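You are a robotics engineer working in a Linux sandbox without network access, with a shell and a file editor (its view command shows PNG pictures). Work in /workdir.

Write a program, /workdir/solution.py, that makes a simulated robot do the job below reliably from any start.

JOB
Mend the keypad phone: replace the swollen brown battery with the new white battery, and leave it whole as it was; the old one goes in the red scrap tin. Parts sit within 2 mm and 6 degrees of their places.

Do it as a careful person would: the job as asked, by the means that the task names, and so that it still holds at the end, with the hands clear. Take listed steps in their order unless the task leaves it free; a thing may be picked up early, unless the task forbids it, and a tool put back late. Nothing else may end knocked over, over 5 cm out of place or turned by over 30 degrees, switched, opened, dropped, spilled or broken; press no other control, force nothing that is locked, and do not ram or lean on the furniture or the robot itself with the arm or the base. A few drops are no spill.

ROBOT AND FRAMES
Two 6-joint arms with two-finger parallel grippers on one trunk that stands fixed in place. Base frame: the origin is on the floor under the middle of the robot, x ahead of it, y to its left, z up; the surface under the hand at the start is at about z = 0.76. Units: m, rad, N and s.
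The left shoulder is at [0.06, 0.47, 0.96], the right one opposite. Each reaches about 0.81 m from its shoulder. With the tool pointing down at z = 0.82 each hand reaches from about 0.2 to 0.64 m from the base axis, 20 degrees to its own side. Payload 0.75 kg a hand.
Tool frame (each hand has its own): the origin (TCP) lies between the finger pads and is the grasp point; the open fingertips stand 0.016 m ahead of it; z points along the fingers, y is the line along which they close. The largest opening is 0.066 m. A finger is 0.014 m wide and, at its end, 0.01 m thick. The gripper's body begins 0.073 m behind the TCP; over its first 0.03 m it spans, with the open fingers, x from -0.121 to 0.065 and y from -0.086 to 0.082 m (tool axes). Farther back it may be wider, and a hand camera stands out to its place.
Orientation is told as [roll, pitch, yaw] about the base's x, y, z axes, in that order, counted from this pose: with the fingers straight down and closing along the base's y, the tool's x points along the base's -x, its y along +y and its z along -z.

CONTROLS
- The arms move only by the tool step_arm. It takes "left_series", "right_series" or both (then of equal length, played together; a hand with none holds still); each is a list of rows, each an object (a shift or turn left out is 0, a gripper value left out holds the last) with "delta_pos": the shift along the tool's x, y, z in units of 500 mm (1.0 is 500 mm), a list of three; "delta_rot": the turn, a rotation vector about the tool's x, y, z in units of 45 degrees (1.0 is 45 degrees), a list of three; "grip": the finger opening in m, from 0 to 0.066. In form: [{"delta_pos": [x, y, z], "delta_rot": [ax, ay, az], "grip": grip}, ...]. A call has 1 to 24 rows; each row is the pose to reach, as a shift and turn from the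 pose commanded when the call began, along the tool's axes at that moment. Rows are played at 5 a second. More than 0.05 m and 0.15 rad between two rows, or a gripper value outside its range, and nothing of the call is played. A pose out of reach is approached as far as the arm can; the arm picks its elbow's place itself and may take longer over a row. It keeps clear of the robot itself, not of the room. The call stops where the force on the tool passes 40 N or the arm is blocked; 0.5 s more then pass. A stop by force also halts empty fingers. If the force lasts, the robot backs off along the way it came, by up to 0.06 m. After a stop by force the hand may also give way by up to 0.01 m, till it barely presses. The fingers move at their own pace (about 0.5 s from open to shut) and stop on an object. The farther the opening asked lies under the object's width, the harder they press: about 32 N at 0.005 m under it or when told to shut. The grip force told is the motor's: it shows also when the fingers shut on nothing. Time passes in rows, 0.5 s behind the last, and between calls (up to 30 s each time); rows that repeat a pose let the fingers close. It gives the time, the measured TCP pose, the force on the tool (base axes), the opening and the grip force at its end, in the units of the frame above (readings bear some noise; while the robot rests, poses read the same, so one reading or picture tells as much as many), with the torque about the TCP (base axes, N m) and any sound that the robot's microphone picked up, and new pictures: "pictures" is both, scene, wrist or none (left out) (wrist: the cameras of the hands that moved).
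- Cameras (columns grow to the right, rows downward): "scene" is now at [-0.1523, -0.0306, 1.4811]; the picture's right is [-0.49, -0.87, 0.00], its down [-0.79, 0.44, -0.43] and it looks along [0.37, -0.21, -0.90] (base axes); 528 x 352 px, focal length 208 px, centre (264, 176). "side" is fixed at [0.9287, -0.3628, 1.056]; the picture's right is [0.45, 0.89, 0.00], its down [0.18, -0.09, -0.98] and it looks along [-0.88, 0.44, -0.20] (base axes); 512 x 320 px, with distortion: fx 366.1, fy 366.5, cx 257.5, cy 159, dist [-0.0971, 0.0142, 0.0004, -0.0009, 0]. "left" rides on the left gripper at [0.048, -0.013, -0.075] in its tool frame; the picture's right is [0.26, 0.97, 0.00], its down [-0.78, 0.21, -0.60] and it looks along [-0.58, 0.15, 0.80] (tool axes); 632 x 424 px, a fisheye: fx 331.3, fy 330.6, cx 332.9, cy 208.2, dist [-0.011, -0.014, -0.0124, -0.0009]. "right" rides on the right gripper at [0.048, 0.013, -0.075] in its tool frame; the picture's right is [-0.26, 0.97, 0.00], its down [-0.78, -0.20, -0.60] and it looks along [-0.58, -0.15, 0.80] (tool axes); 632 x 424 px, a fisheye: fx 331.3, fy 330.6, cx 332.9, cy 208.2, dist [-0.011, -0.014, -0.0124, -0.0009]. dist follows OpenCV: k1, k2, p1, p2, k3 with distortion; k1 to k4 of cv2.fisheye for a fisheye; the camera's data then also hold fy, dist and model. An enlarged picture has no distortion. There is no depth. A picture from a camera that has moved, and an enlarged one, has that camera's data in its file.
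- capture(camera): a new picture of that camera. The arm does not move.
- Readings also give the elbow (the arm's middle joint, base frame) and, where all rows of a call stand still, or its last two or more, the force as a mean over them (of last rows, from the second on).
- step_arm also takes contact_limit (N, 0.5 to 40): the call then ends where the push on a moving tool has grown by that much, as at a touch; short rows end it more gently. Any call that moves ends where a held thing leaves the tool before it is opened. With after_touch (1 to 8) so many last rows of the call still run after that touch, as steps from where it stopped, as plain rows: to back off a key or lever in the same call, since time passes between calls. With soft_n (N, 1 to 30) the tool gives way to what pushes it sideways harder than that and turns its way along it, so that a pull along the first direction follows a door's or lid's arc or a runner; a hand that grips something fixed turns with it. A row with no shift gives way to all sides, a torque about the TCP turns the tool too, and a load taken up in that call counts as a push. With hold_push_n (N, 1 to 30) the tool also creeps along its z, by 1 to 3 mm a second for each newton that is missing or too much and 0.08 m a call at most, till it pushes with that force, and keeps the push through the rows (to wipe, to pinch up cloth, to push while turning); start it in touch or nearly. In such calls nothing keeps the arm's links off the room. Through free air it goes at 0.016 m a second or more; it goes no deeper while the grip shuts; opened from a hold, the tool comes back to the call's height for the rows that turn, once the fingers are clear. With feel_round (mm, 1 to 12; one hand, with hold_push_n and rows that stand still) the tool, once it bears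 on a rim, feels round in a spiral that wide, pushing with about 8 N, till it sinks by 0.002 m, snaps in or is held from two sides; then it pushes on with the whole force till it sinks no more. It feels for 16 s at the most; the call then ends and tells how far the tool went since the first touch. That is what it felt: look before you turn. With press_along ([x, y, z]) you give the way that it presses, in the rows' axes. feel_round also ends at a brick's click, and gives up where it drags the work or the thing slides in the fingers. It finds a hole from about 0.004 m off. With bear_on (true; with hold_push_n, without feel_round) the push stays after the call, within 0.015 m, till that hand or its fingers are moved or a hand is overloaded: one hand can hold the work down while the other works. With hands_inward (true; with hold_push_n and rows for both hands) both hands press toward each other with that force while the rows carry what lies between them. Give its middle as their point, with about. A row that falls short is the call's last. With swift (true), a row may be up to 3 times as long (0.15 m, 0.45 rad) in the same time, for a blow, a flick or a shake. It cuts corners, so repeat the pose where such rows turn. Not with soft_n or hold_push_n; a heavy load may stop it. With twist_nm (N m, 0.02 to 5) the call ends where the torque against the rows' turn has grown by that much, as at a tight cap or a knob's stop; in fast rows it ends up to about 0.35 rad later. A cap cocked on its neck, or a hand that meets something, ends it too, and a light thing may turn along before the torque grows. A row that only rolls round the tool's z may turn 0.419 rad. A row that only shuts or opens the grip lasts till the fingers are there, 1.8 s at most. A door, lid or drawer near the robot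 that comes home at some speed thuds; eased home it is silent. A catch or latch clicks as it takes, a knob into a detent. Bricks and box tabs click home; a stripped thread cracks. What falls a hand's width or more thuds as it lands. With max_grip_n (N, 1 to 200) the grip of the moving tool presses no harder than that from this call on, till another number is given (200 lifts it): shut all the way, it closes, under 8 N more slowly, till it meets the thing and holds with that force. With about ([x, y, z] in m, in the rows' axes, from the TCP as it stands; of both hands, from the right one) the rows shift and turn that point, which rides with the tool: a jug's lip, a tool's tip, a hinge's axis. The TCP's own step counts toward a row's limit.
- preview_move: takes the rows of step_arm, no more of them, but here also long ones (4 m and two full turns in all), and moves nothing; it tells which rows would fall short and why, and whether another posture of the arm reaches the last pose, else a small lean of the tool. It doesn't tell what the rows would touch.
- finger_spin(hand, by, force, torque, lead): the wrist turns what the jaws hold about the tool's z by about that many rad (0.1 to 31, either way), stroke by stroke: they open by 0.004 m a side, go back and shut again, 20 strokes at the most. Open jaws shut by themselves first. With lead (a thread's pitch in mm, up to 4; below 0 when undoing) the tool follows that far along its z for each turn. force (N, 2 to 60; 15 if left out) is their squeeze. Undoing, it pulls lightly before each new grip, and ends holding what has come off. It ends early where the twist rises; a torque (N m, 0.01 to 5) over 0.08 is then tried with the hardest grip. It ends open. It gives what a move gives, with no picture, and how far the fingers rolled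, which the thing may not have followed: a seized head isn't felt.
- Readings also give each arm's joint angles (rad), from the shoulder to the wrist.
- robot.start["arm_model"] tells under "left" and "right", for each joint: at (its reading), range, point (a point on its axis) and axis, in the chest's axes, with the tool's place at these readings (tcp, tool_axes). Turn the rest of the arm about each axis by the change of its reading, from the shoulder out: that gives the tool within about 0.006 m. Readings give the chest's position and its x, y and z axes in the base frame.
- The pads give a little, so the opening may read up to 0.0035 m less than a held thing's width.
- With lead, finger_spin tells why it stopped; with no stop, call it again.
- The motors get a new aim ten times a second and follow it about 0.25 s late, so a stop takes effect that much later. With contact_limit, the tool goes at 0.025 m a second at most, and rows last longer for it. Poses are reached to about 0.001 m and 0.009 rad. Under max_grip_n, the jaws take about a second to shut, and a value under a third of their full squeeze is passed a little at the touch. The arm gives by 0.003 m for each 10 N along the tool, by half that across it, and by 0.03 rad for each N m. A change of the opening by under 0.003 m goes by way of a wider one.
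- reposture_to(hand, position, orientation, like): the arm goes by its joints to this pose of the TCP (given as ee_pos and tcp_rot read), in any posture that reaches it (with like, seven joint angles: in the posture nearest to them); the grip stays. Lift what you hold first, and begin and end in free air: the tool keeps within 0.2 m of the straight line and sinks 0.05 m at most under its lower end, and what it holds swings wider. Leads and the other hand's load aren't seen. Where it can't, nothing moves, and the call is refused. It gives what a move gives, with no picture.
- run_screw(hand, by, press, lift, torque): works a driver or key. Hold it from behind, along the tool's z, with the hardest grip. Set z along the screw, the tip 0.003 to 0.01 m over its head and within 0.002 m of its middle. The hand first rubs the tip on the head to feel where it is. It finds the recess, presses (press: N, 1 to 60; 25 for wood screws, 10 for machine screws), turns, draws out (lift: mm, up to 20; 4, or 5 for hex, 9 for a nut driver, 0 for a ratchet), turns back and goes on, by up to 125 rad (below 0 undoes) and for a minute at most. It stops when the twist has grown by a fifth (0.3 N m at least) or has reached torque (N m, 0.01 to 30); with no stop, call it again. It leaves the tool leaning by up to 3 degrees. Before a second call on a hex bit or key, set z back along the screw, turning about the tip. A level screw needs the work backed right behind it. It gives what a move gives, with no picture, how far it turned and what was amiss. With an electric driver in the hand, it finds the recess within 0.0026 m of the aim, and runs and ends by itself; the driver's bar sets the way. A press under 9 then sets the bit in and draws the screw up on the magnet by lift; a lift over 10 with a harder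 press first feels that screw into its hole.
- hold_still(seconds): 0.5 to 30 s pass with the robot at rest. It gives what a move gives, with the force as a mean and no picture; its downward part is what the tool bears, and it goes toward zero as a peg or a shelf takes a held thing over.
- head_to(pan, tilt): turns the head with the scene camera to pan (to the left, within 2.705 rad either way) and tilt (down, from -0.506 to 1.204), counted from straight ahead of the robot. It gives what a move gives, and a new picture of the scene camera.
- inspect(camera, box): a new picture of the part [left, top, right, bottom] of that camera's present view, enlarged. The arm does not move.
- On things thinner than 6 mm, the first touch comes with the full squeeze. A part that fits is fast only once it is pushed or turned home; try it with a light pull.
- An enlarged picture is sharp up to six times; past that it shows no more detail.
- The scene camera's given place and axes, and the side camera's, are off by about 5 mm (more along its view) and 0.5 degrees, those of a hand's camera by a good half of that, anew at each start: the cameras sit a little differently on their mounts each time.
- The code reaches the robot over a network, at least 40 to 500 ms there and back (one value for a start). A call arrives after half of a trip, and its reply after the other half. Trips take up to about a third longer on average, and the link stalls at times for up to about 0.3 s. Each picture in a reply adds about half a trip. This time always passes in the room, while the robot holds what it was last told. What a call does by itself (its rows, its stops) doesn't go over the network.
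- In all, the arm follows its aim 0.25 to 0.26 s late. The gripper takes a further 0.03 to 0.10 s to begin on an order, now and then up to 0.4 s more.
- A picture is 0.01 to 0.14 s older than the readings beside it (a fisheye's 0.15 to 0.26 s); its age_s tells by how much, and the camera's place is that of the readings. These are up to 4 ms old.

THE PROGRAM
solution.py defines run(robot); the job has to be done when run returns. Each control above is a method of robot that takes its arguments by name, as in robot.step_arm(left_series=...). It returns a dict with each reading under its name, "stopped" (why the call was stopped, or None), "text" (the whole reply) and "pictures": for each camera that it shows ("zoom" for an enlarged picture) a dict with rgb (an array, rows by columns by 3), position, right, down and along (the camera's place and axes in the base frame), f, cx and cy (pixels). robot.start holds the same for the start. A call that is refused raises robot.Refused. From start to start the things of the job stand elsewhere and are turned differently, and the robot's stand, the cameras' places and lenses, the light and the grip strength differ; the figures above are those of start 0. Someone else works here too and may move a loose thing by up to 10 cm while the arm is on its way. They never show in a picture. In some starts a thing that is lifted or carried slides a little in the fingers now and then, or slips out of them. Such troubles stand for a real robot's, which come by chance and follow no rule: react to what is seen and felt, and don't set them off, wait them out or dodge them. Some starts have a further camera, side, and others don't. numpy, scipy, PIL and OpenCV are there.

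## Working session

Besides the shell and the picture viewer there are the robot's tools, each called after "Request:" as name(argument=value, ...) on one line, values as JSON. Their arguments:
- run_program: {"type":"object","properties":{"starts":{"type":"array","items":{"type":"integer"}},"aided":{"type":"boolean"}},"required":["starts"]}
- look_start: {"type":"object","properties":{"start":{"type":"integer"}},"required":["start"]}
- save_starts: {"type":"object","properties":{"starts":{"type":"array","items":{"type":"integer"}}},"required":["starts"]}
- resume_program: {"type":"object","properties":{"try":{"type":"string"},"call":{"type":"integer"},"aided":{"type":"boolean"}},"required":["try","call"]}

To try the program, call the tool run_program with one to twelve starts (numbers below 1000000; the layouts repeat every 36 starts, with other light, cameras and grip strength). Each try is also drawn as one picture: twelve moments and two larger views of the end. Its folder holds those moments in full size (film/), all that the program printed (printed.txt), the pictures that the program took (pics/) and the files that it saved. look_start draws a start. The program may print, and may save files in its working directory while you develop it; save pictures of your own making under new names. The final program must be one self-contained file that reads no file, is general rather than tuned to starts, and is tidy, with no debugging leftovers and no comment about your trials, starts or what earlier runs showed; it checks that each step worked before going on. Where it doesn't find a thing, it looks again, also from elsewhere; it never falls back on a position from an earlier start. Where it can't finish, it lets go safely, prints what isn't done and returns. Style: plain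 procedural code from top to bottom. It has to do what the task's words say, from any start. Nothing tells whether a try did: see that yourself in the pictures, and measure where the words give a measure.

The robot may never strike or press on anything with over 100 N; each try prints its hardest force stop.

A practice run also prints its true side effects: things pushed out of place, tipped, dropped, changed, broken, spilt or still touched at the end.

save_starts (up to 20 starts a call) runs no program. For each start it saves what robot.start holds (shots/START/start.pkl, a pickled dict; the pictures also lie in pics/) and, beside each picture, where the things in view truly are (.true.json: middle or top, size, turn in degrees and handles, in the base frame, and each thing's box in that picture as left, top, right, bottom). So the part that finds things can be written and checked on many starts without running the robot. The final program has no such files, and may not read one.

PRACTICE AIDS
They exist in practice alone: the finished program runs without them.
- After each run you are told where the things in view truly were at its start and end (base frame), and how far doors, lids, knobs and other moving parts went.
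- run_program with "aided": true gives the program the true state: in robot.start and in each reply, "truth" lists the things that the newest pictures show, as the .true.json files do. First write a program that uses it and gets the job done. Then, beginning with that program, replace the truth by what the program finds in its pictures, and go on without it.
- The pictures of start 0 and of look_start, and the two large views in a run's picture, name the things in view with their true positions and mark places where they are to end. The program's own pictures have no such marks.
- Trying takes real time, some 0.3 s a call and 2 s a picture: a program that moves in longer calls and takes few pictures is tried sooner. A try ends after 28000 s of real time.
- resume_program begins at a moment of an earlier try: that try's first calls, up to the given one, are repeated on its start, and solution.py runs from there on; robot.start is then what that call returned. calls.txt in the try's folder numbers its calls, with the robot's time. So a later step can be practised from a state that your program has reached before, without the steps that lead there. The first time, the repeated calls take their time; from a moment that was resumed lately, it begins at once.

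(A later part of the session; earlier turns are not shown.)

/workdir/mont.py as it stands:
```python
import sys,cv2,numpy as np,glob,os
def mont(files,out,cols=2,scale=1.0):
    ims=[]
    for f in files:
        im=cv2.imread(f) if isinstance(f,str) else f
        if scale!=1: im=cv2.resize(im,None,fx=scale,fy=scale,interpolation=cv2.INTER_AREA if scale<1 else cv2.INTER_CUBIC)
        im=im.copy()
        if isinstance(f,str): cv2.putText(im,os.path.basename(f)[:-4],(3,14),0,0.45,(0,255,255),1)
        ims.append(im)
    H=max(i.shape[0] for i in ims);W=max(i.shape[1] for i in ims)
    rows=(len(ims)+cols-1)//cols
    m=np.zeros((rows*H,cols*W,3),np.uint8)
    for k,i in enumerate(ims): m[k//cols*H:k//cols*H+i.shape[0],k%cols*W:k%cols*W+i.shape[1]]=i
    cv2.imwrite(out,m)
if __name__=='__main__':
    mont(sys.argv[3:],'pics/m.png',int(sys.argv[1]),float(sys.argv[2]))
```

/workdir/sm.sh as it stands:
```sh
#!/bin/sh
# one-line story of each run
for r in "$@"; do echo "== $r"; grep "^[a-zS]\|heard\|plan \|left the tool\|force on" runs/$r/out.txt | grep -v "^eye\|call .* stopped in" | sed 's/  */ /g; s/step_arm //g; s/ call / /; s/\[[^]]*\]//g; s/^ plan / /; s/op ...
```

```bash
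cd /workdir && cat a_arm.py a_plan.py
```

```text
"""Mends the keypad phone: takes its cover off, swaps the battery and puts the cover back.

The scene camera finds things roughly, by matching drawings of them. The arms are soft and misread their own pose,
so a hand comes to a thing in stages, and after each its camera finds the thing anew by its edges.
Each piece of work starts from a fresh look at the bench. That checks the last one, and makes up for slips and for
things that have been moved. Poses are 4 x 4 matrices in the base frame; units are m, rad and N.
"""
import cv2
import numpy as np

TABLE = 0.76
WIDE = 0.066    # the fingers' widest opening
SLACK = 0.01    # how much wider than a thing they are as they come down around it
HOVER = 0.045   # the height from which a hand takes its first look at a thing
CLEAR = 0.0115  # the height over its place at which a part is just clear of the phone
UNFIT = 100     # the cost of a plan that will not do
YAWS = np.arange(16) * np.pi / 8

HANDS = {}   # each hand's state
PLACES = {}  # where each thing was seen last, and the phone's home
HEARD = []   # the sounds of each move
MISSED = []  # a loose part, once for each try at gripping it that has failed

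# The tool's axes with the fingers straight down; where the fingertips touch, and where the hand's camera sees them.
DOWN = np.diag([-1.0, 1.0, -1.0])
TIP = np.array([0, 0, 0.016])
TIP_IN_VIEW = np.array([0.0035, 0, 0.016])

# The arm's turning joints and the link behind each; how stiff each is, how far it lags by friction,
# the least turn that takes up that lag, and its sag for each m of the tool's lever.
TURNING = [0, 1, 3, 4, 5, 6]
LINKS = np.array([[0, 0, 0], [0.0596, 0, 0.3], [0, 0, 0.3], [0, 0, 0], [0, 0, 0], [0, 0, 0.1997]])
STIFFNESS = np.array([160.0, 200.0, 300.0, 100.0, 100.0, 16.0])
DEAD_BAND = np.array([0.003, 0.02, 0.0065, 0.0035, 0.0036, 0.004])
LEAST_TURN = np.array([0.0015, 0.002, 0.003, 0.004, 0.004, 0.006])
SAG = np.array([0, 0.047, 0, 0.06, 0.04, 0])


class Setback(Exception):
    """A piece of work has gone wrong, and has to begin anew."""


# ---------------------------------------------------------------- poses

def turn(v):
    return cv2.Rodrigues(np.asarray(v, float))[0]


def turn_of(R):
    v = np.array([R[2, 1] - R[1, 2], R[0, 2] - R[2, 0], R[1, 0] - R[0, 1]]) / 2
    s, c = np.linalg.norm(v), (np.trace(R) - 1) / 2
    return v * np.arctan2(s, c) / s if s > 1e-7 else cv2.Rodrigues(R)[0].ravel()


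def frame(p=(0, 0, 0), R=np.eye(3)):
    T = np.eye(4)
    T[:3, :3], T[:3, 3] = R, p
    return T


def level(yaw, p=(0, 0, 0)):
    """A level pose, or one for each of many yaws."""
    T, c, s = np.zeros(np.shape(yaw) + (4, 4)) + np.eye(4), np.cos(yaw), np.sin(yaw)
    T[..., 0, 0], T[..., 0, 1], T[..., 1, 0], T[..., 1, 1], T[..., :3, 3] = c, -s, s, c, p
    return T


def heading(T):
    return np.arctan2(T[..., 1, 0], T[..., 0, 0])


def swing(A, B):
    """The shortest turn about the upright from one pose to another."""
    return (heading(B) - heading(A) + np.pi) % (2 * np.pi) - np.pi


def raised(T, height):
    return frame([0, 0, height]) @ T


def inv(T):
    return frame(-T[:3, :3].T @ T[:3, 3], T[:3, :3].T)


def apply(T, P):
    return (T[..., :3, :3] @ np.swapaxes(P, -1, -2) + T[..., :3, 3:]).swapaxes(-1, -2)


def gap(A, B):
    """The shift and the turn from one pose to another."""
    return np.r_[B[:3, 3] - A[:3, 3], turn_of(B[:3, :3] @ A[:3, :3].T)]


def near(A, B, distance, angle=np.inf):
    e = gap(A, B)
    return np.linalg.norm(e[:3]) < distance and np.linalg.norm(e[3:]) < angle


def between(A, B, u):
    e = gap(A, B) * u
    return frame(A[:3, 3] + e[:3], turn(e[3:]) @ A[:3, :3])


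def camera_pose(pic):
    u, _, v = np.linalg.svd(np.array([pic['right'], pic['down'], pic['along']]).T)
    return frame(pic['position'], u @ v)


# ---------------------------------------------------------------- the arms

def forward(hand, q):
    """The tool's pose at these joint angles, with each joint's axis and place."""
    R, p, axes, points = np.eye(3), hand['shoulder'], [], []
    for axis, angle, link in zip(hand['axes'], q, LINKS):
        axes.append(R @ axis)
        points.append(p)
        R = R @ turn(axis * angle)
        p = p + R @ link
    return frame(p, R), np.array(axes), np.array(points)


def joints_for(hand, T):
    """The joint angles for a pose, or for each of many."""
    upper, fore, kink = np.linalg.norm(LINKS[1]), LINKS[2, 2], np.arctan2(LINKS[1, 0], LINKS[1, 2])
    x, y, z = np.moveaxis(T[..., :3, 3] - T[..., :3, :3] @ LINKS[5] - hand['shoulder'], -1, 0)
    bend = np.arccos(np.clip((x * x + y * y + z * z - upper ** 2 - fore ** 2) / (2 * upper * fore), -1, 0.98))
    way = np.arctan2(y, x)
    dip = np.arctan2(np.hypot(x, y), z) - np.arctan2(fore * np.sin(bend), upper + fore * np.cos(bend))
    a, b, c, d = np.cos(way), np.sin(way), np.cos(dip + bend), np.sin(dip + bend)
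    wrist = np.moveaxis([[c * a, c * b, -d], [-b, a, 0 * a], [d * a, d * b, c]], (0, 1), (-2, -1)) @ T[..., :3, :3]
    s = -hand['side']
    return np.stack([s * way, dip - kink, bend + kink, s * np.arctan2(wrist[..., 1, 2], wrist[..., 0, 2]),
                     np.arccos(np.clip(wrist[..., 2, 2], -1, 1)),
                     s * np.arctan2(wrist[..., 2, 1], -wrist[..., 2, 0])], -1)


def leeway(hand, q):
    """How far the joints are from their limits, and the elbow from being stretched."""
    return np.minimum(np.minimum(q - hand['limits'][:, 0], hand['limits'][:, 1] - q).min(-1), q[..., 2] - 0.42)


def aim_for(hand, q, ahead=0):
    """The pose to command so that the soft joints come to these angles under the arm's own weight."""
    T, axes, points = forward(hand, q)
    return forward(hand, q + hand['bias'] + SAG * np.cross(axes, T[:3, 3] - points)[:, 2] + ahead)[0]


def note(reply):
    for name, hand in HANDS.items():
        hand['q'] = np.array(reply[name + '_joint angles'])[TURNING]
        hand['pose'] = forward(hand, hand['q'])[0]
        hand['opening'] = reply[name + '_opening']
    HEARD.append(str(reply.get('heard') or ''))
    return reply


def set_up(robot):
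    for record in (PLACES, HEARD, MISSED):
        record.clear()
    for name, side in (('left', 1), ('right', -1)):
        roll, bend = [0, 0, -side], [0, 1, 0]
        HANDS[name] = dict(
            name=name, side=side, parked=False,
            shoulder=np.add(robot.start['chest position'], [0.06, 0.47 * side, 0]),
            axes=np.array([roll, bend, bend, roll, bend, roll], float),
            limits=np.array(robot.start['arm_model'][name]['range'])[TURNING],
            bias=np.zeros(6),  # what is added to the joints' aims, learnt from their misses
            sighted=0.5,       # how well its camera has seen its fingertips
            offset=np.eye(4),  # from the scene camera's view of the bench to its own camera's
            hold=np.eye(4),    # the tool's planned pose in the frame of the thing at hand
            failed=[],         # the holds that have failed in this step
            load=None,         # the thing in its fingers
            held=np.eye(4),    # that thing's pose in the tool's frame
            spot=None)         # where that thing can be laid down
    note(robot.start)
    for name, hand in HANDS.items():
        hand['aim'] = hand['pose']
        hand['eye'] = inv(hand['pose']) @ camera_pose(robot.start['pictures'][name])


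def play(robot, hand, aims, grip=None, **options):
    """Sends the poses as rows, with more between them where they lie far apart."""
    path, hand['parked'] = [hand['aim']], False
    for T in aims:
        start = path[-1]
        e = gap(start, T)
        n = int(max(np.linalg.norm(e[:3]) / 0.045, np.linalg.norm(e[3:]) / 0.14)) + 1
        path += [between(start, T, (k + 1) / n) for k in range(n)]
    for first in range(1, len(path), 24):
        rows = []
        for T in path[first:first + 24]:
            d = inv(hand['aim']) @ T
            rows.append({'delta_pos': (d[:3, 3] / 0.5).tolist(),
                         'delta_rot': (turn_of(d[:3, :3]) / (np.pi / 4)).tolist()})
            if grip is not None:
                rows[-1]['grip'] = float(grip)
        reply = note(robot.step_arm(**{hand['name'] + '_series': rows}, **options))
        hand['aim'] = T
        if reply['stopped'] or 'as far as' in reply['text']:
            hand['aim'] = hand['pose']
            raise Setback(f"the {hand['name']} arm stopped short: {reply['stopped'] or 'out of reach'}")


def move(robot, hand, goals, step=0.025, grip=None, learn=False):
    """Moves straight to a goal or through several. Each joint is aimed ahead by its lag, and eased at the end."""
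    aims, start, q = [], hand['pose'], hand['q']
    for goal in np.reshape(goals, (-1, 4, 4)):
        first, last = q, joints_for(hand, goal)
        n = int(max(np.linalg.norm(gap(start, goal)[:3]) / step, np.abs(last - first).max() / min(0.12, step * 8))) + 1
        way = np.array([between(start, goal, u) for u in np.linspace(0, 1, n + 1)])
        if not hand['load'] or np.abs(np.diff(joints_for(hand, way), axis=0)).max() > 0.6:
            way[:, :3, :3] = [forward(hand, angles)[0][:3, :3] for angles in np.linspace(first, last, n + 1)]
        for T in way[1:]:
            q, before = joints_for(hand, T), q
            aims.append(aim_for(hand, q, DEAD_BAND * np.clip((q - before) * n / LEAST_TURN, -1, 1)))
        aims.append(aims[-1])
        start = goal
    play(robot, hand, aims + [aims[-1], aim_for(hand, q)], grip)
    MOVES.append((hand['name'], len(LOG) - 1, learn, first, q, hand['q'], hand['bias']))  #D
    if learn:
        hand['bias'] = hand['bias'] + 0.65 * (np.abs(q - first) > LEAST_TURN) * np.clip(q - hand['q'], -0.02, 0.02)


def set_grip(robot, hand, opening, **options):
    play(robot, hand, [hand['aim']] * 3, opening, **options)


def press(robot, hand, pose, force, rows=4):
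    """Leans the aim so far under the pose that the fingertips press down with this force."""
    q = joints_for(hand, pose)
    _, axes, points = forward(hand, q)
    give = -force * np.cross(axes, apply(pose, TIP[None]) - points)[:, 2] / STIFFNESS
    aim = aim_for(hand, q, give + np.clip(give, -DEAD_BAND, DEAD_BAND))
    play(robot, hand, [between(hand['aim'], aim, (k + 1) / rows) for k in range(rows)])


# ---------------------------------------------------------------- room and reach

def hand_balls(T, opening):
    """The hand at a pose, or at each of many, as balls (x, y, z, radius), the fingers' fourteen first."""
    y = opening / 2
    finger = [(0, y + 0.003, 0.009, 0.007), (0.003, y + 0.006, 0, 0.009), (0.002, y + 0.011, -0.014, 0.015)]
    finger += [(x, y + 0.016, z, 0.016) for x in (-0.014, 0.015) for z in (-0.034, -0.052)]
    body = [(0, y, -0.085, 0.023) for y in np.linspace(-0.064, 0.064, 7)]
    body += [(-0.028, 0, -0.092, 0.02), (0.025, 0, -0.092, 0.02)]
    for y in (-0.013, 0.013):
        body += [(0.048, y, -0.082, 0.015), (-0.103, y, -0.111, 0.021), (-0.08, y, -0.121, 0.021),
                 (-0.055, y, -0.122, 0.021)]
    wrist = [(-0.008, 0, -0.115, 0.04), (-0.008, 0, -0.15, 0.04), (0, 0, -0.195, 0.038)]
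    B = np.vstack([finger, np.multiply(finger, [1, -1, 1, 1]), body, wrist])
    return np.insert(apply(T, B[:, :3]), 3, B[:, 3], axis=-1)


def arm_balls(hand, T, opening):
    elbow, wrist = forward(hand, joints_for(hand, T))[2][2:4]
    return np.vstack([hand_balls(T, opening), np.linspace([*elbow, 0.036], [*wrist, 0.036], 7)])


def clearance(A, B):
    return (np.linalg.norm(A[:, None, :3] - B[:, :3], axis=2) - A[:, None, 3] - B[:, 3]).min()


def lack(value, ample, least):
    """A cost: zero for an ample value, rising to one at the least that will do, and unfit below that."""
    short = np.maximum(0, (ample - value) / (ample - least))
    return short ** 2 + UNFIT * (short > 1)


def strain(hand, T, opening):
    """How ill a pose, or each of many, suits the arm: by its joints and its room to the table, tin and trunk."""
    q, B = joints_for(hand, T), hand_balls(T, opening)
    P, radius = B[..., :3], B[..., 3]
    in_tin = apply(inv(PLACES['tin']), P)
    outside = np.abs(in_tin[..., :2]) - TIN['box'][1:3] + 0.0015
    to_wall = np.linalg.norm(np.maximum(outside, 0), axis=-1) + np.minimum(outside.max(-1), 0)
    to_trunk = np.linalg.norm(np.maximum(P[..., ::2] - [0.17, 0.83], 0), axis=-1)
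    return (lack(q[..., 2], 1.2, 0.55) + lack(q[..., 4], 0.6, 0.3) + lack(leeway(hand, q), 0.3, 0.1)
            + lack((P[..., 2] - radius)[..., 14:].min(-1) - TABLE, 0.055, 0.035)
            + lack((np.hypot(to_wall, np.maximum(in_tin[..., 2], 0)) - radius).min(-1), 0.012, -0.012)
            + lack((to_trunk - radius).min(-1), 0.04, 0.005))


def hold_strain(hand, thing, T, hold):
    opening = span(thing, hold) + SLACK
    return np.maximum(strain(hand, T @ hold, opening), strain(hand, raised(T @ hold, HOVER), opening))


def carry_strain(hand, thing, T, goals, hold):
    """The strain at each goal and on the level way there from T, on which no joint may go the long way round."""
    way = [level(heading(T) + u * swing(T, goals), T[:3, 3] + u * (goals[..., :3, 3] - T[:3, 3]))
           for u in np.linspace(0, 1, 4)]
    way = raised(np.array(way), 0.04) @ hold
    stride = np.abs(np.diff(joints_for(hand, way), axis=0)).max((0, -1))
    midway = strain(hand, way[1:3], span(thing, hold)).max(0)
    return np.maximum(hold_strain(hand, thing, goals, hold), midway) + lack(-stride, -0.5, -2)


def failures(hand, hold):
    """The cost of trying once more what has gone wrong."""
    return 0.05 * len(hand['failed']) + 0.12 * sum(near(hold, other, 0.012, 0.2) for other in hand['failed']) ** 2


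def cells(P):
    """Where points lie in the bench's overhead picture."""
    return np.clip(np.round((P[..., :2] - BENCH[:2, 3] + 0.3) / 0.003), 0, 200).astype(np.int32)


def at(chart, P):
    """What a chart of the bench holds at these points."""
    c = cells(P)
    return chart[c[..., 1], c[..., 0]]


def room_on_bench(view, thing, T, margin, is_free):
    """A chart of the distance to the nearest thing, with the place of a thing at T counted as free or as taken."""
    C, shown = overhead(view, BENCH, 0.3, 0.003)
    free = (shown & bare(C)).astype(np.uint8)
    if T is not None:
        cv2.fillConvexPoly(free, cv2.convexHull(cells(apply(T, corners(thing, margin)))), int(is_free))
    return cv2.distanceTransform(free, cv2.DIST_L2, 3) * 0.003


def free_spots(view, thing, T):
    """Poses for a thing that now lies at T, on bare table with room for the fingers, and the cost of each."""
    if thing['name'] == 'phone':
        room = room_on_bench(view, thing, T, 0.012, True)
    else:
        room = room_on_bench(view, WHOLE, PLACES.get('home'), 0.004, False)
    grid = np.meshgrid(np.arange(0.275, 0.56, 0.015), np.arange(-0.21, 0.22, 0.015), YAWS)
    x, y, yaw = (v.ravel() for v in grid)
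    spots = level(heading(T) + yaw, np.c_[x, y, 0 * x + TABLE + thing['box'][3]])
    fingers = [[thing['grips'][0], side * (thing['box'][2] + 0.012), 0] for side in (-1, 1)]
    cost = lack(at(room, apply(spots, np.vstack([footprint(thing), fingers]))).min(1), 0.03, 0.008)
    cost = cost + 2 * np.hypot(x - T[0, 3], y - T[1, 3]) + 0.1 * (1 - np.cos(yaw))
    best = np.argsort(cost)[:4000]
    return spots[best], cost[best]


# ---------------------------------------------------------------- plans

def tips_at(p, R):
    """The tool's pose with the fingertips at p, turned by R from straight down."""
    return frame(p, R @ DOWN) @ frame(-TIP)


def touching(p, R):
    """Likewise, with the lowest corner of the shut fingertips at p."""
    return tips_at(p, R) @ frame(np.tanh(10 * (R @ DOWN)[2]) * [0.007, 0.005, 0])


def holds(thing):
    """The ways to hold a thing by its sides, as the tool's poses in its frame, each after its cost."""
    ways = []
    for k, x in enumerate(thing['grips']):
        for flip in (0, np.pi):
            for pitch in (-0.6, -0.45, -0.3, -0.15, 0, 0.15, 0.3, 0.45):
                cost = 2 * k + pitch ** 2
                if flip:
                    cost += 0.15
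                elif thing is COVER:
                    cost += lack(pitch, 0.1, -0.2)  # the camera has to see the phone's head past the cover
                tips = [x, 0, 0.007 * abs(np.sin(pitch)) - thing['depth']]
                ways.append((cost, tips_at(tips, turn([0, 0, flip]) @ turn([0, pitch, 0]))))
    return ways


def ways_to_hold(thing, poses):
    """The hands and holds that suit a thing at one of these poses, the best first, each after its cost."""
    ways = [(cost + failures(hand, hold) + hold_strain(hand, thing, poses, hold).min(), hand, hold)
            for hand in HANDS.values() for cost, hold in holds(thing)]
    return sorted((way for way in ways if way[0] < UNFIT), key=lambda way: way[0])


def best_way(thing, T):
    ways = ways_to_hold(thing, T)
    if not ways:
        raise Setback('no hand reaches there')
    return ways[0][1:]


def ways_to_take(view, thing, T, anywhere):
    """The ways to hold a thing at T, by the fingers' room beside its middle or, if anywhere will do, near its ends."""
    C = overhead(view, raised(BENCH, T[2, 3] - TABLE), 0.3, 0.003)[0]
    taken = ~bare(C) & (cv2.blur((hues(C) == BLUISH) * 1.0, (3, 3)) < 0.1)  # the blue rest is low enough
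    length = thing['box'][1] - thing['box'][0]
    sites = [(0, np.eye(4))]
    if anywhere:
        sites += [(0.6, frame([u * length, 0, 0])) for u in (-0.3, 0.3)]
    if anywhere and length + SLACK < WIDE:
        sites.append((0.6, level(np.pi / 2)))
    ways = []
    for extra, site in sites:
        finger = np.array([[thing['grips'][0] + x, span(thing, site) / 2 + y, 0]
                           for x in (-0.006, 0, 0.006) for y in (0.008, 0.012, 0.016)])
        extra += 2.5 * max(at(taken, apply(T @ site, finger * [1, side, 1])).mean() for side in (-1, 1))
        ways += [(cost + extra + failures(hand, site @ hold) - failures(hand, hold), hand, site @ hold)
                 for cost, hand, hold in ways_to_hold(thing, T @ site)]
    return sorted(ways, key=lambda way: way[0])


def plan_opening(phones, costs):
    """The cost, the best of these poses of the phone, a hand and hold for its cover, a hand and pose for its head."""
    leans = np.array([touching(ON_HEAD, turn(lean * np.array([-np.sin(way), np.cos(way), 0])) @ turn([0, 0, way + yaw]))
                      for way in np.radians(np.arange(-90, 91, 15))
                      for lean in np.radians([12, 24, 36]) for yaw in np.radians([-45, 0, 45])])
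    pinning = {name: np.array([0.5 * strain(hand, phones @ lean, 0) + failures(hand, lean) for lean in leans])
               for name, hand in HANDS.items()}
    plans = [(UNFIT,)]
    for cost, hold in holds(COVER):
        swept = np.vstack([hand_balls(raised(hold, u * HOVER), span(COVER, hold) + SLACK) for u in (0, 0.5, 1)])
        crowding = lack(np.array([clearance(swept, hand_balls(lean, 0)) for lean in leans]), 0.035, 0.015)
        for worker, holder in ((HANDS['left'], HANDS['right']), (HANDS['right'], HANDS['left'])):
            working = costs + cost + failures(worker, hold) + hold_strain(worker, COVER, phones, hold)
            total = working + pinning[holder['name']] + crowding[:, None]
            j, k = np.unravel_index(total.argmin(), total.shape)
            worker_balls = arm_balls(worker, raised(phones[k] @ hold, 0.02), WIDE)
            if clearance(worker_balls, arm_balls(holder, phones[k] @ leans[j], 0)) > 0.012:
                plans.append((total.min(), phones[k], worker, hold, holder, leans[j]))
    return min(plans, key=lambda plan: plan[0])


def plan_shift(view, phone):
    """The cost, and a hand, hold and spot to move the phone to where both hands can work on it."""
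    spots, costs = free_spots(view, WHOLE, phone)
    plans = [(UNFIT,)]
    for cost, hand, hold in ways_to_hold(WHOLE, phone)[:3]:
        moving = costs + 0.5 * (cost + carry_strain(hand, WHOLE, phone, spots, hold))
        easy = np.argsort(moving + 4 * np.abs(spots[:, 1, 3]))[:400]
        total, *plan = plan_opening(spots[easy], moving[easy])
        if plan:
            plans.append((total, hand, hold, plan[0]))
    return min(plans, key=lambda plan: plan[0])


def plan_stop(view, thing, T, ways, goals):
    """The cost, and a hand, hold and free spot to lay a thing down so that it can be taken from there to a goal."""
    spots, costs = free_spots(view, thing, T)
    onward = np.full(len(spots), 5.0)
    for cost, hand, hold in ways_to_hold(thing, goals)[:4]:
        goal = goals[hold_strain(hand, thing, goals, hold).argmin()]
        onward = np.minimum(onward, cost + carry_strain(hand, thing, goal, spots, hold))
    plans = [(UNFIT / 2, None, None, None)]
    for cost, hand, hold in ways[:6]:
        total = cost + costs + onward + 0.5 * carry_strain(hand, thing, T, spots, hold)
        plans.append((total.min(), hand, hold, spots[total.argmin()]))
    return min(plans, key=lambda plan: plan[0])


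def plan_carry(view, thing, T, goals, direct=True):
    """A hand and hold to take a thing, a spot to lay it down, and its goal: None where it must stop at the spot."""
    by_spot, *stop = plan_stop(view, thing, T, ways_to_take(view, thing, T, thing['loose']), goals)
    ways = ways_to_take(view, thing, T, False) if direct else []
    costs = np.array([cost + carry_strain(hand, thing, T, goals, hold) for cost, hand, hold in ways])
    log('   plan', thing['name'], 'stop', by_spot, *[stop[0]['name'], hd(stop[1]), mm(stop[2])[[0, 1, 5]]] if stop[0] else [], *[f"direct {costs.min():.2f} {w[1]['name']} {hd(w[2])}" for w in ways[costs.min(1).argmin():][:1]] if ways else [])  #D
    if ways and costs.min() < by_spot + 0.4:
        j, k = np.unravel_index(costs.argmin(), costs.shape)
        _, hand, hold = ways[j]
        spot = plan_stop(view, thing, goals[k], [ways[j]], goals)[3]
        return hand, hold, T if spot is None else spot, goals[k]
    if not stop[0]:
        raise Setback(f"the {thing['name']} is out of reach")
    return *stop, None


def plan_drag(view, thing, T):
    """A hand, hold and goal to slide a thing a little way over bare table."""
    hand, hold = best_way(thing, T)
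    room = room_on_bench(view, thing, T, 0.004, True)
    shifts = 0.05 * level(YAWS)[:, :3, 0]
    goals = np.array([frame(shift) @ on_table(thing, T) for shift in shifts])
    swept = np.hstack([apply(goals, footprint(thing)) - u * shifts[:, None] for u in (0, 0.4)])
    costs = 10 * np.exp(-at(room, swept) / 0.008).mean(1) + hold_strain(hand, thing, goals, hold)
    return hand, hold, goals[costs.argmin()]
```

```bash
cd /workdir && ./sm.sh 046_start65 046_start50 046_start59 046_start54; ls runs/046_start65 | head -100; grep -n "SETBACK" runs/046_start65/out.txt
```

```text
== 046_start65
OPEN 0; opening 100 shift 0.583 ;letgo phone 0.106;SETBACK practice drop;OPEN 23; opening 100 shift 0.68 ;OPEN 51; opening 0.414 shift 100; 89 pop;OPEN 100;SCRAP 105; old stop 2.097 Rn-0.00  direct 1.69 Rn-0.00;SCRAP 126;FIT 131; new stop 0.473 Rn+0.15  direct 0.23 Rn-0.00;SETBACK the Rarm stopped short: stopped in row 6 (Rhand): the held thing Lthe tool; the co;FIT 150;SETBACK the phone is not where it was;FIT 168;SETBACK the phone is not where it was;FIT 184;SETBACK the phone is not where it was;FIT 201;SETBACK the phone is not where it was;FIT 218;SETBACK the phone is not where it was;FIT 234;SETBACK the phone is not where it was;FIT 251;SETBACK the phone is not where it was;FIT 268;SETBACK the phone is not where it was;FIT 285;SETBACK the phone is not where it was;FIT 302;SETBACK the phone is not where it was;FIT 319;SETBACK the phone is not where it was;FIT 335;SETBACK the phone is not where it was;FIT 352;SETBACK the phone is not where it was;FIT 368;SETBACK the phone is not where it was;FIT 385;SETBACK the phone is not where it was;
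== 046_start50
OPEN 0; opening 100 shift 2.434 ; 21 pop;OPEN 23; opening 0.372 shift 100;OPEN 59;SCRAP 64; old stop 2.283 Ln-0.45  direct 2.12 Rn+0.45;letgo old 0.755;SETBACK practice drop;SCRAP 79; old stop 3.202 Rn-0.45  direct 3.05 Rn-0.45;SETBACK the old is not where it was;SCRAP 98; old stop 1.417 RF-0.00@-16  direct 2.76 RF-0.00;SETBACK the old is not where it was;SCRAP 116; old stop 1.909 RF-0.00@-16  direct 2.81 RF-0.00;SETBACK the old is not where it was;SCRAP 133; old stop 2.027 RF+0.30@-16  direct 2.86 RF-0.00;SETBACK the old is not where it was;SCRAP 150; old stop 1.685 RF+0.30@-16  direct 2.90 RF-0.00;SETBACK the old is not where it was;SCRAP 173; old stop 3.51 Rn-0.30@-16  direct 3.38 Rn-0.30;SETBACK the old is not where it was;SCRAP 191; old stop 4.001 RF+0.45  direct 3.51 RF+0.45;SETBACK the old is not where it was;SCRAP 209; old stop 4.184 RF+0.45  direct 3.69 RF+0.45;SETBACK the old is not where it was;SCRAP 226; old stop 4.353 Rn-0.30@-16  direct 3.78 Rn-0.15;SETBACK the old is not where it was;SCRAP 245; old stop 4.518 RE+0.30 ;SETBACK the old is not where it was;SCRAP 264; old stop 3.692 Rn+0.30@16  direct 3.66 Rn+0.30;SETBACK the old is not where it was;SCRAP 281; old stop 4.781 RE-0.30 ;SETBACK the old is not where it was;SCRAP 299; old stop 4.864 Rn-0.30@-16  direct 3.99 RF+0.15;SETBACK the old is not where it was;SCRAP 317; old stop 5.077 RE+0.30 ;SETBACK the old is not where it was;SCRAP 334; old stop 4.197 Rn+0.30@16  direct 3.82 RF-0.30;SETBACK the old is not where it was;
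== 046_start59
OPEN 0; opening 100 shift 0.514 ;OPEN 25; opening 0.357 shift 100; 49 pop;OPEN 60;SCRAP 65; old stop 2.342 Rn-0.00  direct 1.67 Rn-0.00;letgo old 0.61;SETBACK practice drop;SCRAP 81; old stop 3.607 Rn-0.30  direct 2.70 Rn-0.30;SETBACK the old is not where it was;SCRAP 99; old stop 3.578 Rn-0.30  direct 2.62 Rn-0.30;SETBACK the old is not where it was;SCRAP 116; old stop 3.991 RF+0.30  direct 2.98 RF+0.30;SETBACK the old is not where it was;SCRAP 133; old stop 4.127 Rn+0.45@16  direct 3.06 Rn-0.00;SETBACK the old lies otherwise than it seemed;SCRAP 150; old stop 3.927 Rn+0.45@16  direct 2.95 RF+0.30;SETBACK the old is not where it was;SCRAP 167; old stop 4.023 Rn+0.45@16  direct 3.12 RF-0.00;SETBACK the Rarm stopped short: stopped in row 9 (Rhand): the held thing Lthe tool; the co;SCRAP 196; old stop 1.798 Rn+0.30  direct 0.72 Rn+0.30;SCRAP 219;FIT 224; new stop 0.693 Rn-0.00  direct 0.07 Rn-0.00;FIT 251;CLOSE 262; cover stop 1.442 Rn+0.15  direct 0.95 Rn-0.00;letgo cover 0.683;SETBACK practice drop;CLOSE 284; cover stop 2.084 Rn+0.15@-24 ;letgo cover 0.435;SETBACK practice drop;CLOSE 303; cover stop 1.331 Rn+0.15@-24  direct 2.76 RF-0.00;CLOSE 324; cover stop 1.001 RF-0.00  direct 0.27 RF-0.00;CLOSE 356; 372 snap; phone stop 1.327 Rn-0.30@48  direct 1.01 Rn-0.15@48;CLOSE 394;scrap_loose_battery 413;
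== 046_start54
OPEN 0; opening 100 shift 0.514 ;OPEN 23; opening 0.393 shift 100; 51 pop;OPEN 63;SCRAP 68; old stop 2.188 Rn-0.15  direct 1.67 Rn-0.00;letgo old 0.392;SETBACK practice drop;SCRAP 84; old stop 1.668 Rn+0.15  direct 1.06 Rn+0.15;SETBACK the fingers do not get down to the old;SCRAP 98; old stop 1.87 Rn-0.15  direct 1.28 Rn-0.15;SETBACK the fingers do not get down to the old;SCRAP 111; drag RF+0.15  ;SCRAP 126; old stop 0.953 RF+0.15  direct 0.32 RF+0.15;SETBACK the Rarm stopped short: stopped in row 11 (Rhand): the held thing Lthe tool; the c;SCRAP 143; old stop 1.23 RF-0.15  direct 0.46 RF-0.15;SETBACK the Rarm stopped short: stopped in row 10 (Rhand): the held thing Lthe tool; the c;SCRAP 159; old stop 1.445 RF-0.15  direct 0.60 RF-0.15;letgo old 0.896;SETBACK practice drop;SCRAP 178;FIT 194; new stop 0.576 Ln-0.00  direct 0.48 Ln+0.15;letgo new 0.074;SETBACK practice drop;FIT 212; new stop 1.589 Ln+0.30  direct 0.34 Ln+0.15;SETBACK the new is not where it was;FIT 223; new stop 1.718 Ln-0.30  direct 0.71 Ln+0.45;FIT 254;CLOSE 264; cover stop 0.263 Ln+0.15  direct 0.02 Ln+0.15;CLOSE 296; 313 snap; phone stop 0.609 Ln-0.00@48  direct 0.64 Rn-0.15@48;CLOSE 334;scrap_loose_battery 353;
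calls.txt
film.png
log.pkl
moves.pkl
out.txt
printed.txt
seen.pkl
seen000.jpg
seen001.jpg
seen002.jpg
seen003.jpg
seen004.jpg
seen005.jpg
seen006.jpg
seen007.jpg
seen008.jpg
seen009.jpg
seen010.jpg
seen011.jpg
seen012.jpg
seen013.jpg
seen014.jpg
seen015.jpg
seen016.jpg
seen017.jpg
seen018.jpg
seen019.jpg
seen020.jpg
seen021.jpg
seen022.jpg
seen023.jpg
seen024.jpg
seen025.jpg
seen026.jpg
seen027.jpg
seen028.jpg
seen029.jpg
seen030.jpg
seen031.jpg
seen032.jpg
seen033.jpg
seen034.jpg
seen035.jpg
seen036.jpg
seen037.jpg
seen038.jpg
seen039.jpg
seen040.jpg
seen041.jpg
seen042.jpg
seen043.jpg
seen044.jpg
seen045.jpg
seen046.jpg
seen047.jpg
seen048.jpg
seen049.jpg
seen050.jpg
seen051.jpg
seen052.jpg
seen053.jpg
seen054.jpg
seen055.jpg
seen056.jpg
seen057.jpg
seen058.jpg
seen059.jpg
seen060.jpg
seen061.jpg
seen062.jpg
seen063.jpg
solution.py
views.pkl
28:SETBACK practice drop
187:SETBACK the right arm stopped short: stopped in row 6 (right hand): the held thing left the tool; the commanded pose is now the measured one
221:SETBACK the phone is not where it was
255:SETBACK the phone is not where it was
289:SETBACK the phone is not where it was
324:SETBACK the phone is not where it was
359:SETBACK the phone is not where it was
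393:SETBACK the phone is not where it was
428:SETBACK the phone is not where it was
462:SETBACK the phone is not where it was
496:SETBACK the phone is not where it was
530:SETBACK the phone is not where it was
564:SETBACK the phone is not where it was
598:SETBACK the phone is not where it was
633:SETBACK the phone is not where it was
667:SETBACK the phone is not where it was
702:SETBACK the phone is not where it was
```

```bash
cd /workdir && sed -n 160,222p runs/046_start65/out.txt | cut -c1-200; python3 mont.py 3 0.8 runs/046_start65/seen049.jpg runs/046_start65/seen050.jpg runs/046_start65/seen051.jpg
```

```text
   spy OLD 0.28 0.789 [ 446.21 -202.59   63.  ]
fit_new_battery call 131
      truth black keypad phone [0.437, -0.059, 0.768] 89.0 0
      truth new white battery [0.293, 0.034, 0.763] -75.0 0
      truth teal battery cover [0.331, -0.078, 0.764] 115.0 0
      truth swollen brown battery [0.442, -0.191, 0.767] 64.0 0
      truth red scrap tin [0.441, -0.195, 0.774] -5.0 0
   spy TIN 0.02 0.579 [ 445.25 -206.81  175.77]
   spy TIN 0.28 0.572 [ 445.8  -206.37  174.  ]
   spy EMPTY 0.02 0.871 [440.  -86.8  90. ]
   spy WITH_NEW 0.02 0.761 [438.07 -84.8   87.  ]
   spy EMPTY 0.28 0.869 [440.  -87.4  90. ]
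   spy WITH_NEW 0.28 0.76 [438.02 -85.35  87.  ]
   spy NEW 0.02 0.206 [ 439.04  -17.35 -159.  ]
   spy NEW 0.28 0.931 [296.66  27.35 -75.  ]
   plan new battery stop 0.473 right n+0.15 [ 275. -150.  -30.] direct 0.23 right n-0.00
   seen 43 call 136 EMPTY 0.878 d [ 8.89  3.49  2.15  1.15 -0.69 -3.2 ]
   spy NEW 0.035 0.934 [293.72  30.69 -78.  ]
   seen 44 call 139 BATT 1.0 d [-1.21  0.32  2.79 -1.43 -0.14  0.53]
   seen 45 call 141 BATT 1.0 d [-0.1  -0.33 -0.52 -0.01 -0.4  -0.04]
   close right 0.028 [-0.54 -0.25 -0.24  0.38  0.32  0.32]
   seen 46 call 143 BATT 1.0 d [ 0.16  1.17  0.18  0.02  0.01 -0.03]
   close right 0.014 [-0.06 -0.41  0.44  0.15 -0.11  0.15]
   seen 47 call 145 BATT 1.0 d [ 0.46  0.31 -0.09 -0.01  0.07  0.  ]
   close right 0 [-0.97 -1.6  -0.5  -0.38  0.08  0.14]
   seen 48 call 148 BATT 1.0 d [ 0.33 -0.08  0.58  0.05  0.06  0.43]
   call 150 step_arm stopped in row 6 (right hand): the held thing left the tool; the commanded pose is now the measured one
SETBACK the right arm stopped short: stopped in row 6 (right hand): the held thing left the tool; the commanded pose is now the measured one
fit_new_battery call 150
      truth black keypad phone [0.437, -0.059, 0.768] 89.0 0
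      truth new white battery [0.421, -0.067, 0.774] 76.0 0
      truth teal battery cover [0.331, -0.078, 0.764] 115.0 0
      truth swollen brown battery [0.442, -0.191, 0.767] 64.0 0
      truth red scrap tin [0.441, -0.195, 0.774] -5.0 0
   spy TIN 0.02 0.579 [ 445.19 -206.81   -4.23]
   spy TIN 0.28 0.572 [ 445.8  -206.37  174.  ]
   spy EMPTY 0.02 0.607 [438.07 -86.36  89.8 ]
   spy WITH_NEW 0.02 0.664 [430.94 -79.05  77.8 ]
   spy EMPTY 0.28 0.607 [438.  -86.4  90. ]
   spy WITH_NEW 0.28 0.664 [430.99 -78.69  78.  ]
      truth black keypad phone [0.437, -0.059, 0.768] 89.0 0
      truth new white battery [0.421, -0.067, 0.774] 76.0 0
      truth teal battery cover [0.331, -0.078, 0.764] 115.0 0
      truth swollen brown battery [0.442, -0.191, 0.767] 64.0 0
      truth red scrap tin [0.441, -0.195, 0.774] -5.0 0
   spy EMPTY 0.13 0.61 [438.07 -86.36  89.8 ]
   spy WITH_NEW 0.13 0.652 [432.04 -78.72  80.8 ]
   spy EMPTY 0.28 0.611 [438.  -86.4  90. ]
   spy WITH_NEW 0.28 0.652 [432.5  -83.45  84.  ]
   spy EMPTY 0.13 passes over 0.185 [447.07 -35.16  86.8 ]
   spy EMPTY 0.13 0.244 [552.32 -36.94   5.8 ]
   spy WITH_NEW 0.13 passes over 0.17 [447.07 -35.16  86.8 ]
   spy WITH_NEW 0.13 0.222 [552.42 -37.94   5.8 ]
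   spy EMPTY 0.28 passes over 0.153 [497.57 -29.42 -24.  ]
   spy EMPTY 0.28 0.374 [169.68 140.19 -60.  ]
   spy WITH_NEW 0.28 0.395 [168.22 131.38 -39.  ]
   spy EMPTY 0.13 0.583 [428.17 -83.65  86.8 ]
   spy WITH_NEW 0.13 0.645 [417.91 -73.64  71.8 ]
   spy EMPTY 0.28 0.581 [427.91 -82.93  87.  ]
   spy WITH_NEW 0.28 0.643 [417.91 -73.69  72.  ]
   seen 49 call 168 open_edges 0.322 d [ 24.36   6.01 -10.28   5.35   0.74  -4.12]
SETBACK the phone is not where it was
fit_new_battery call 168
```

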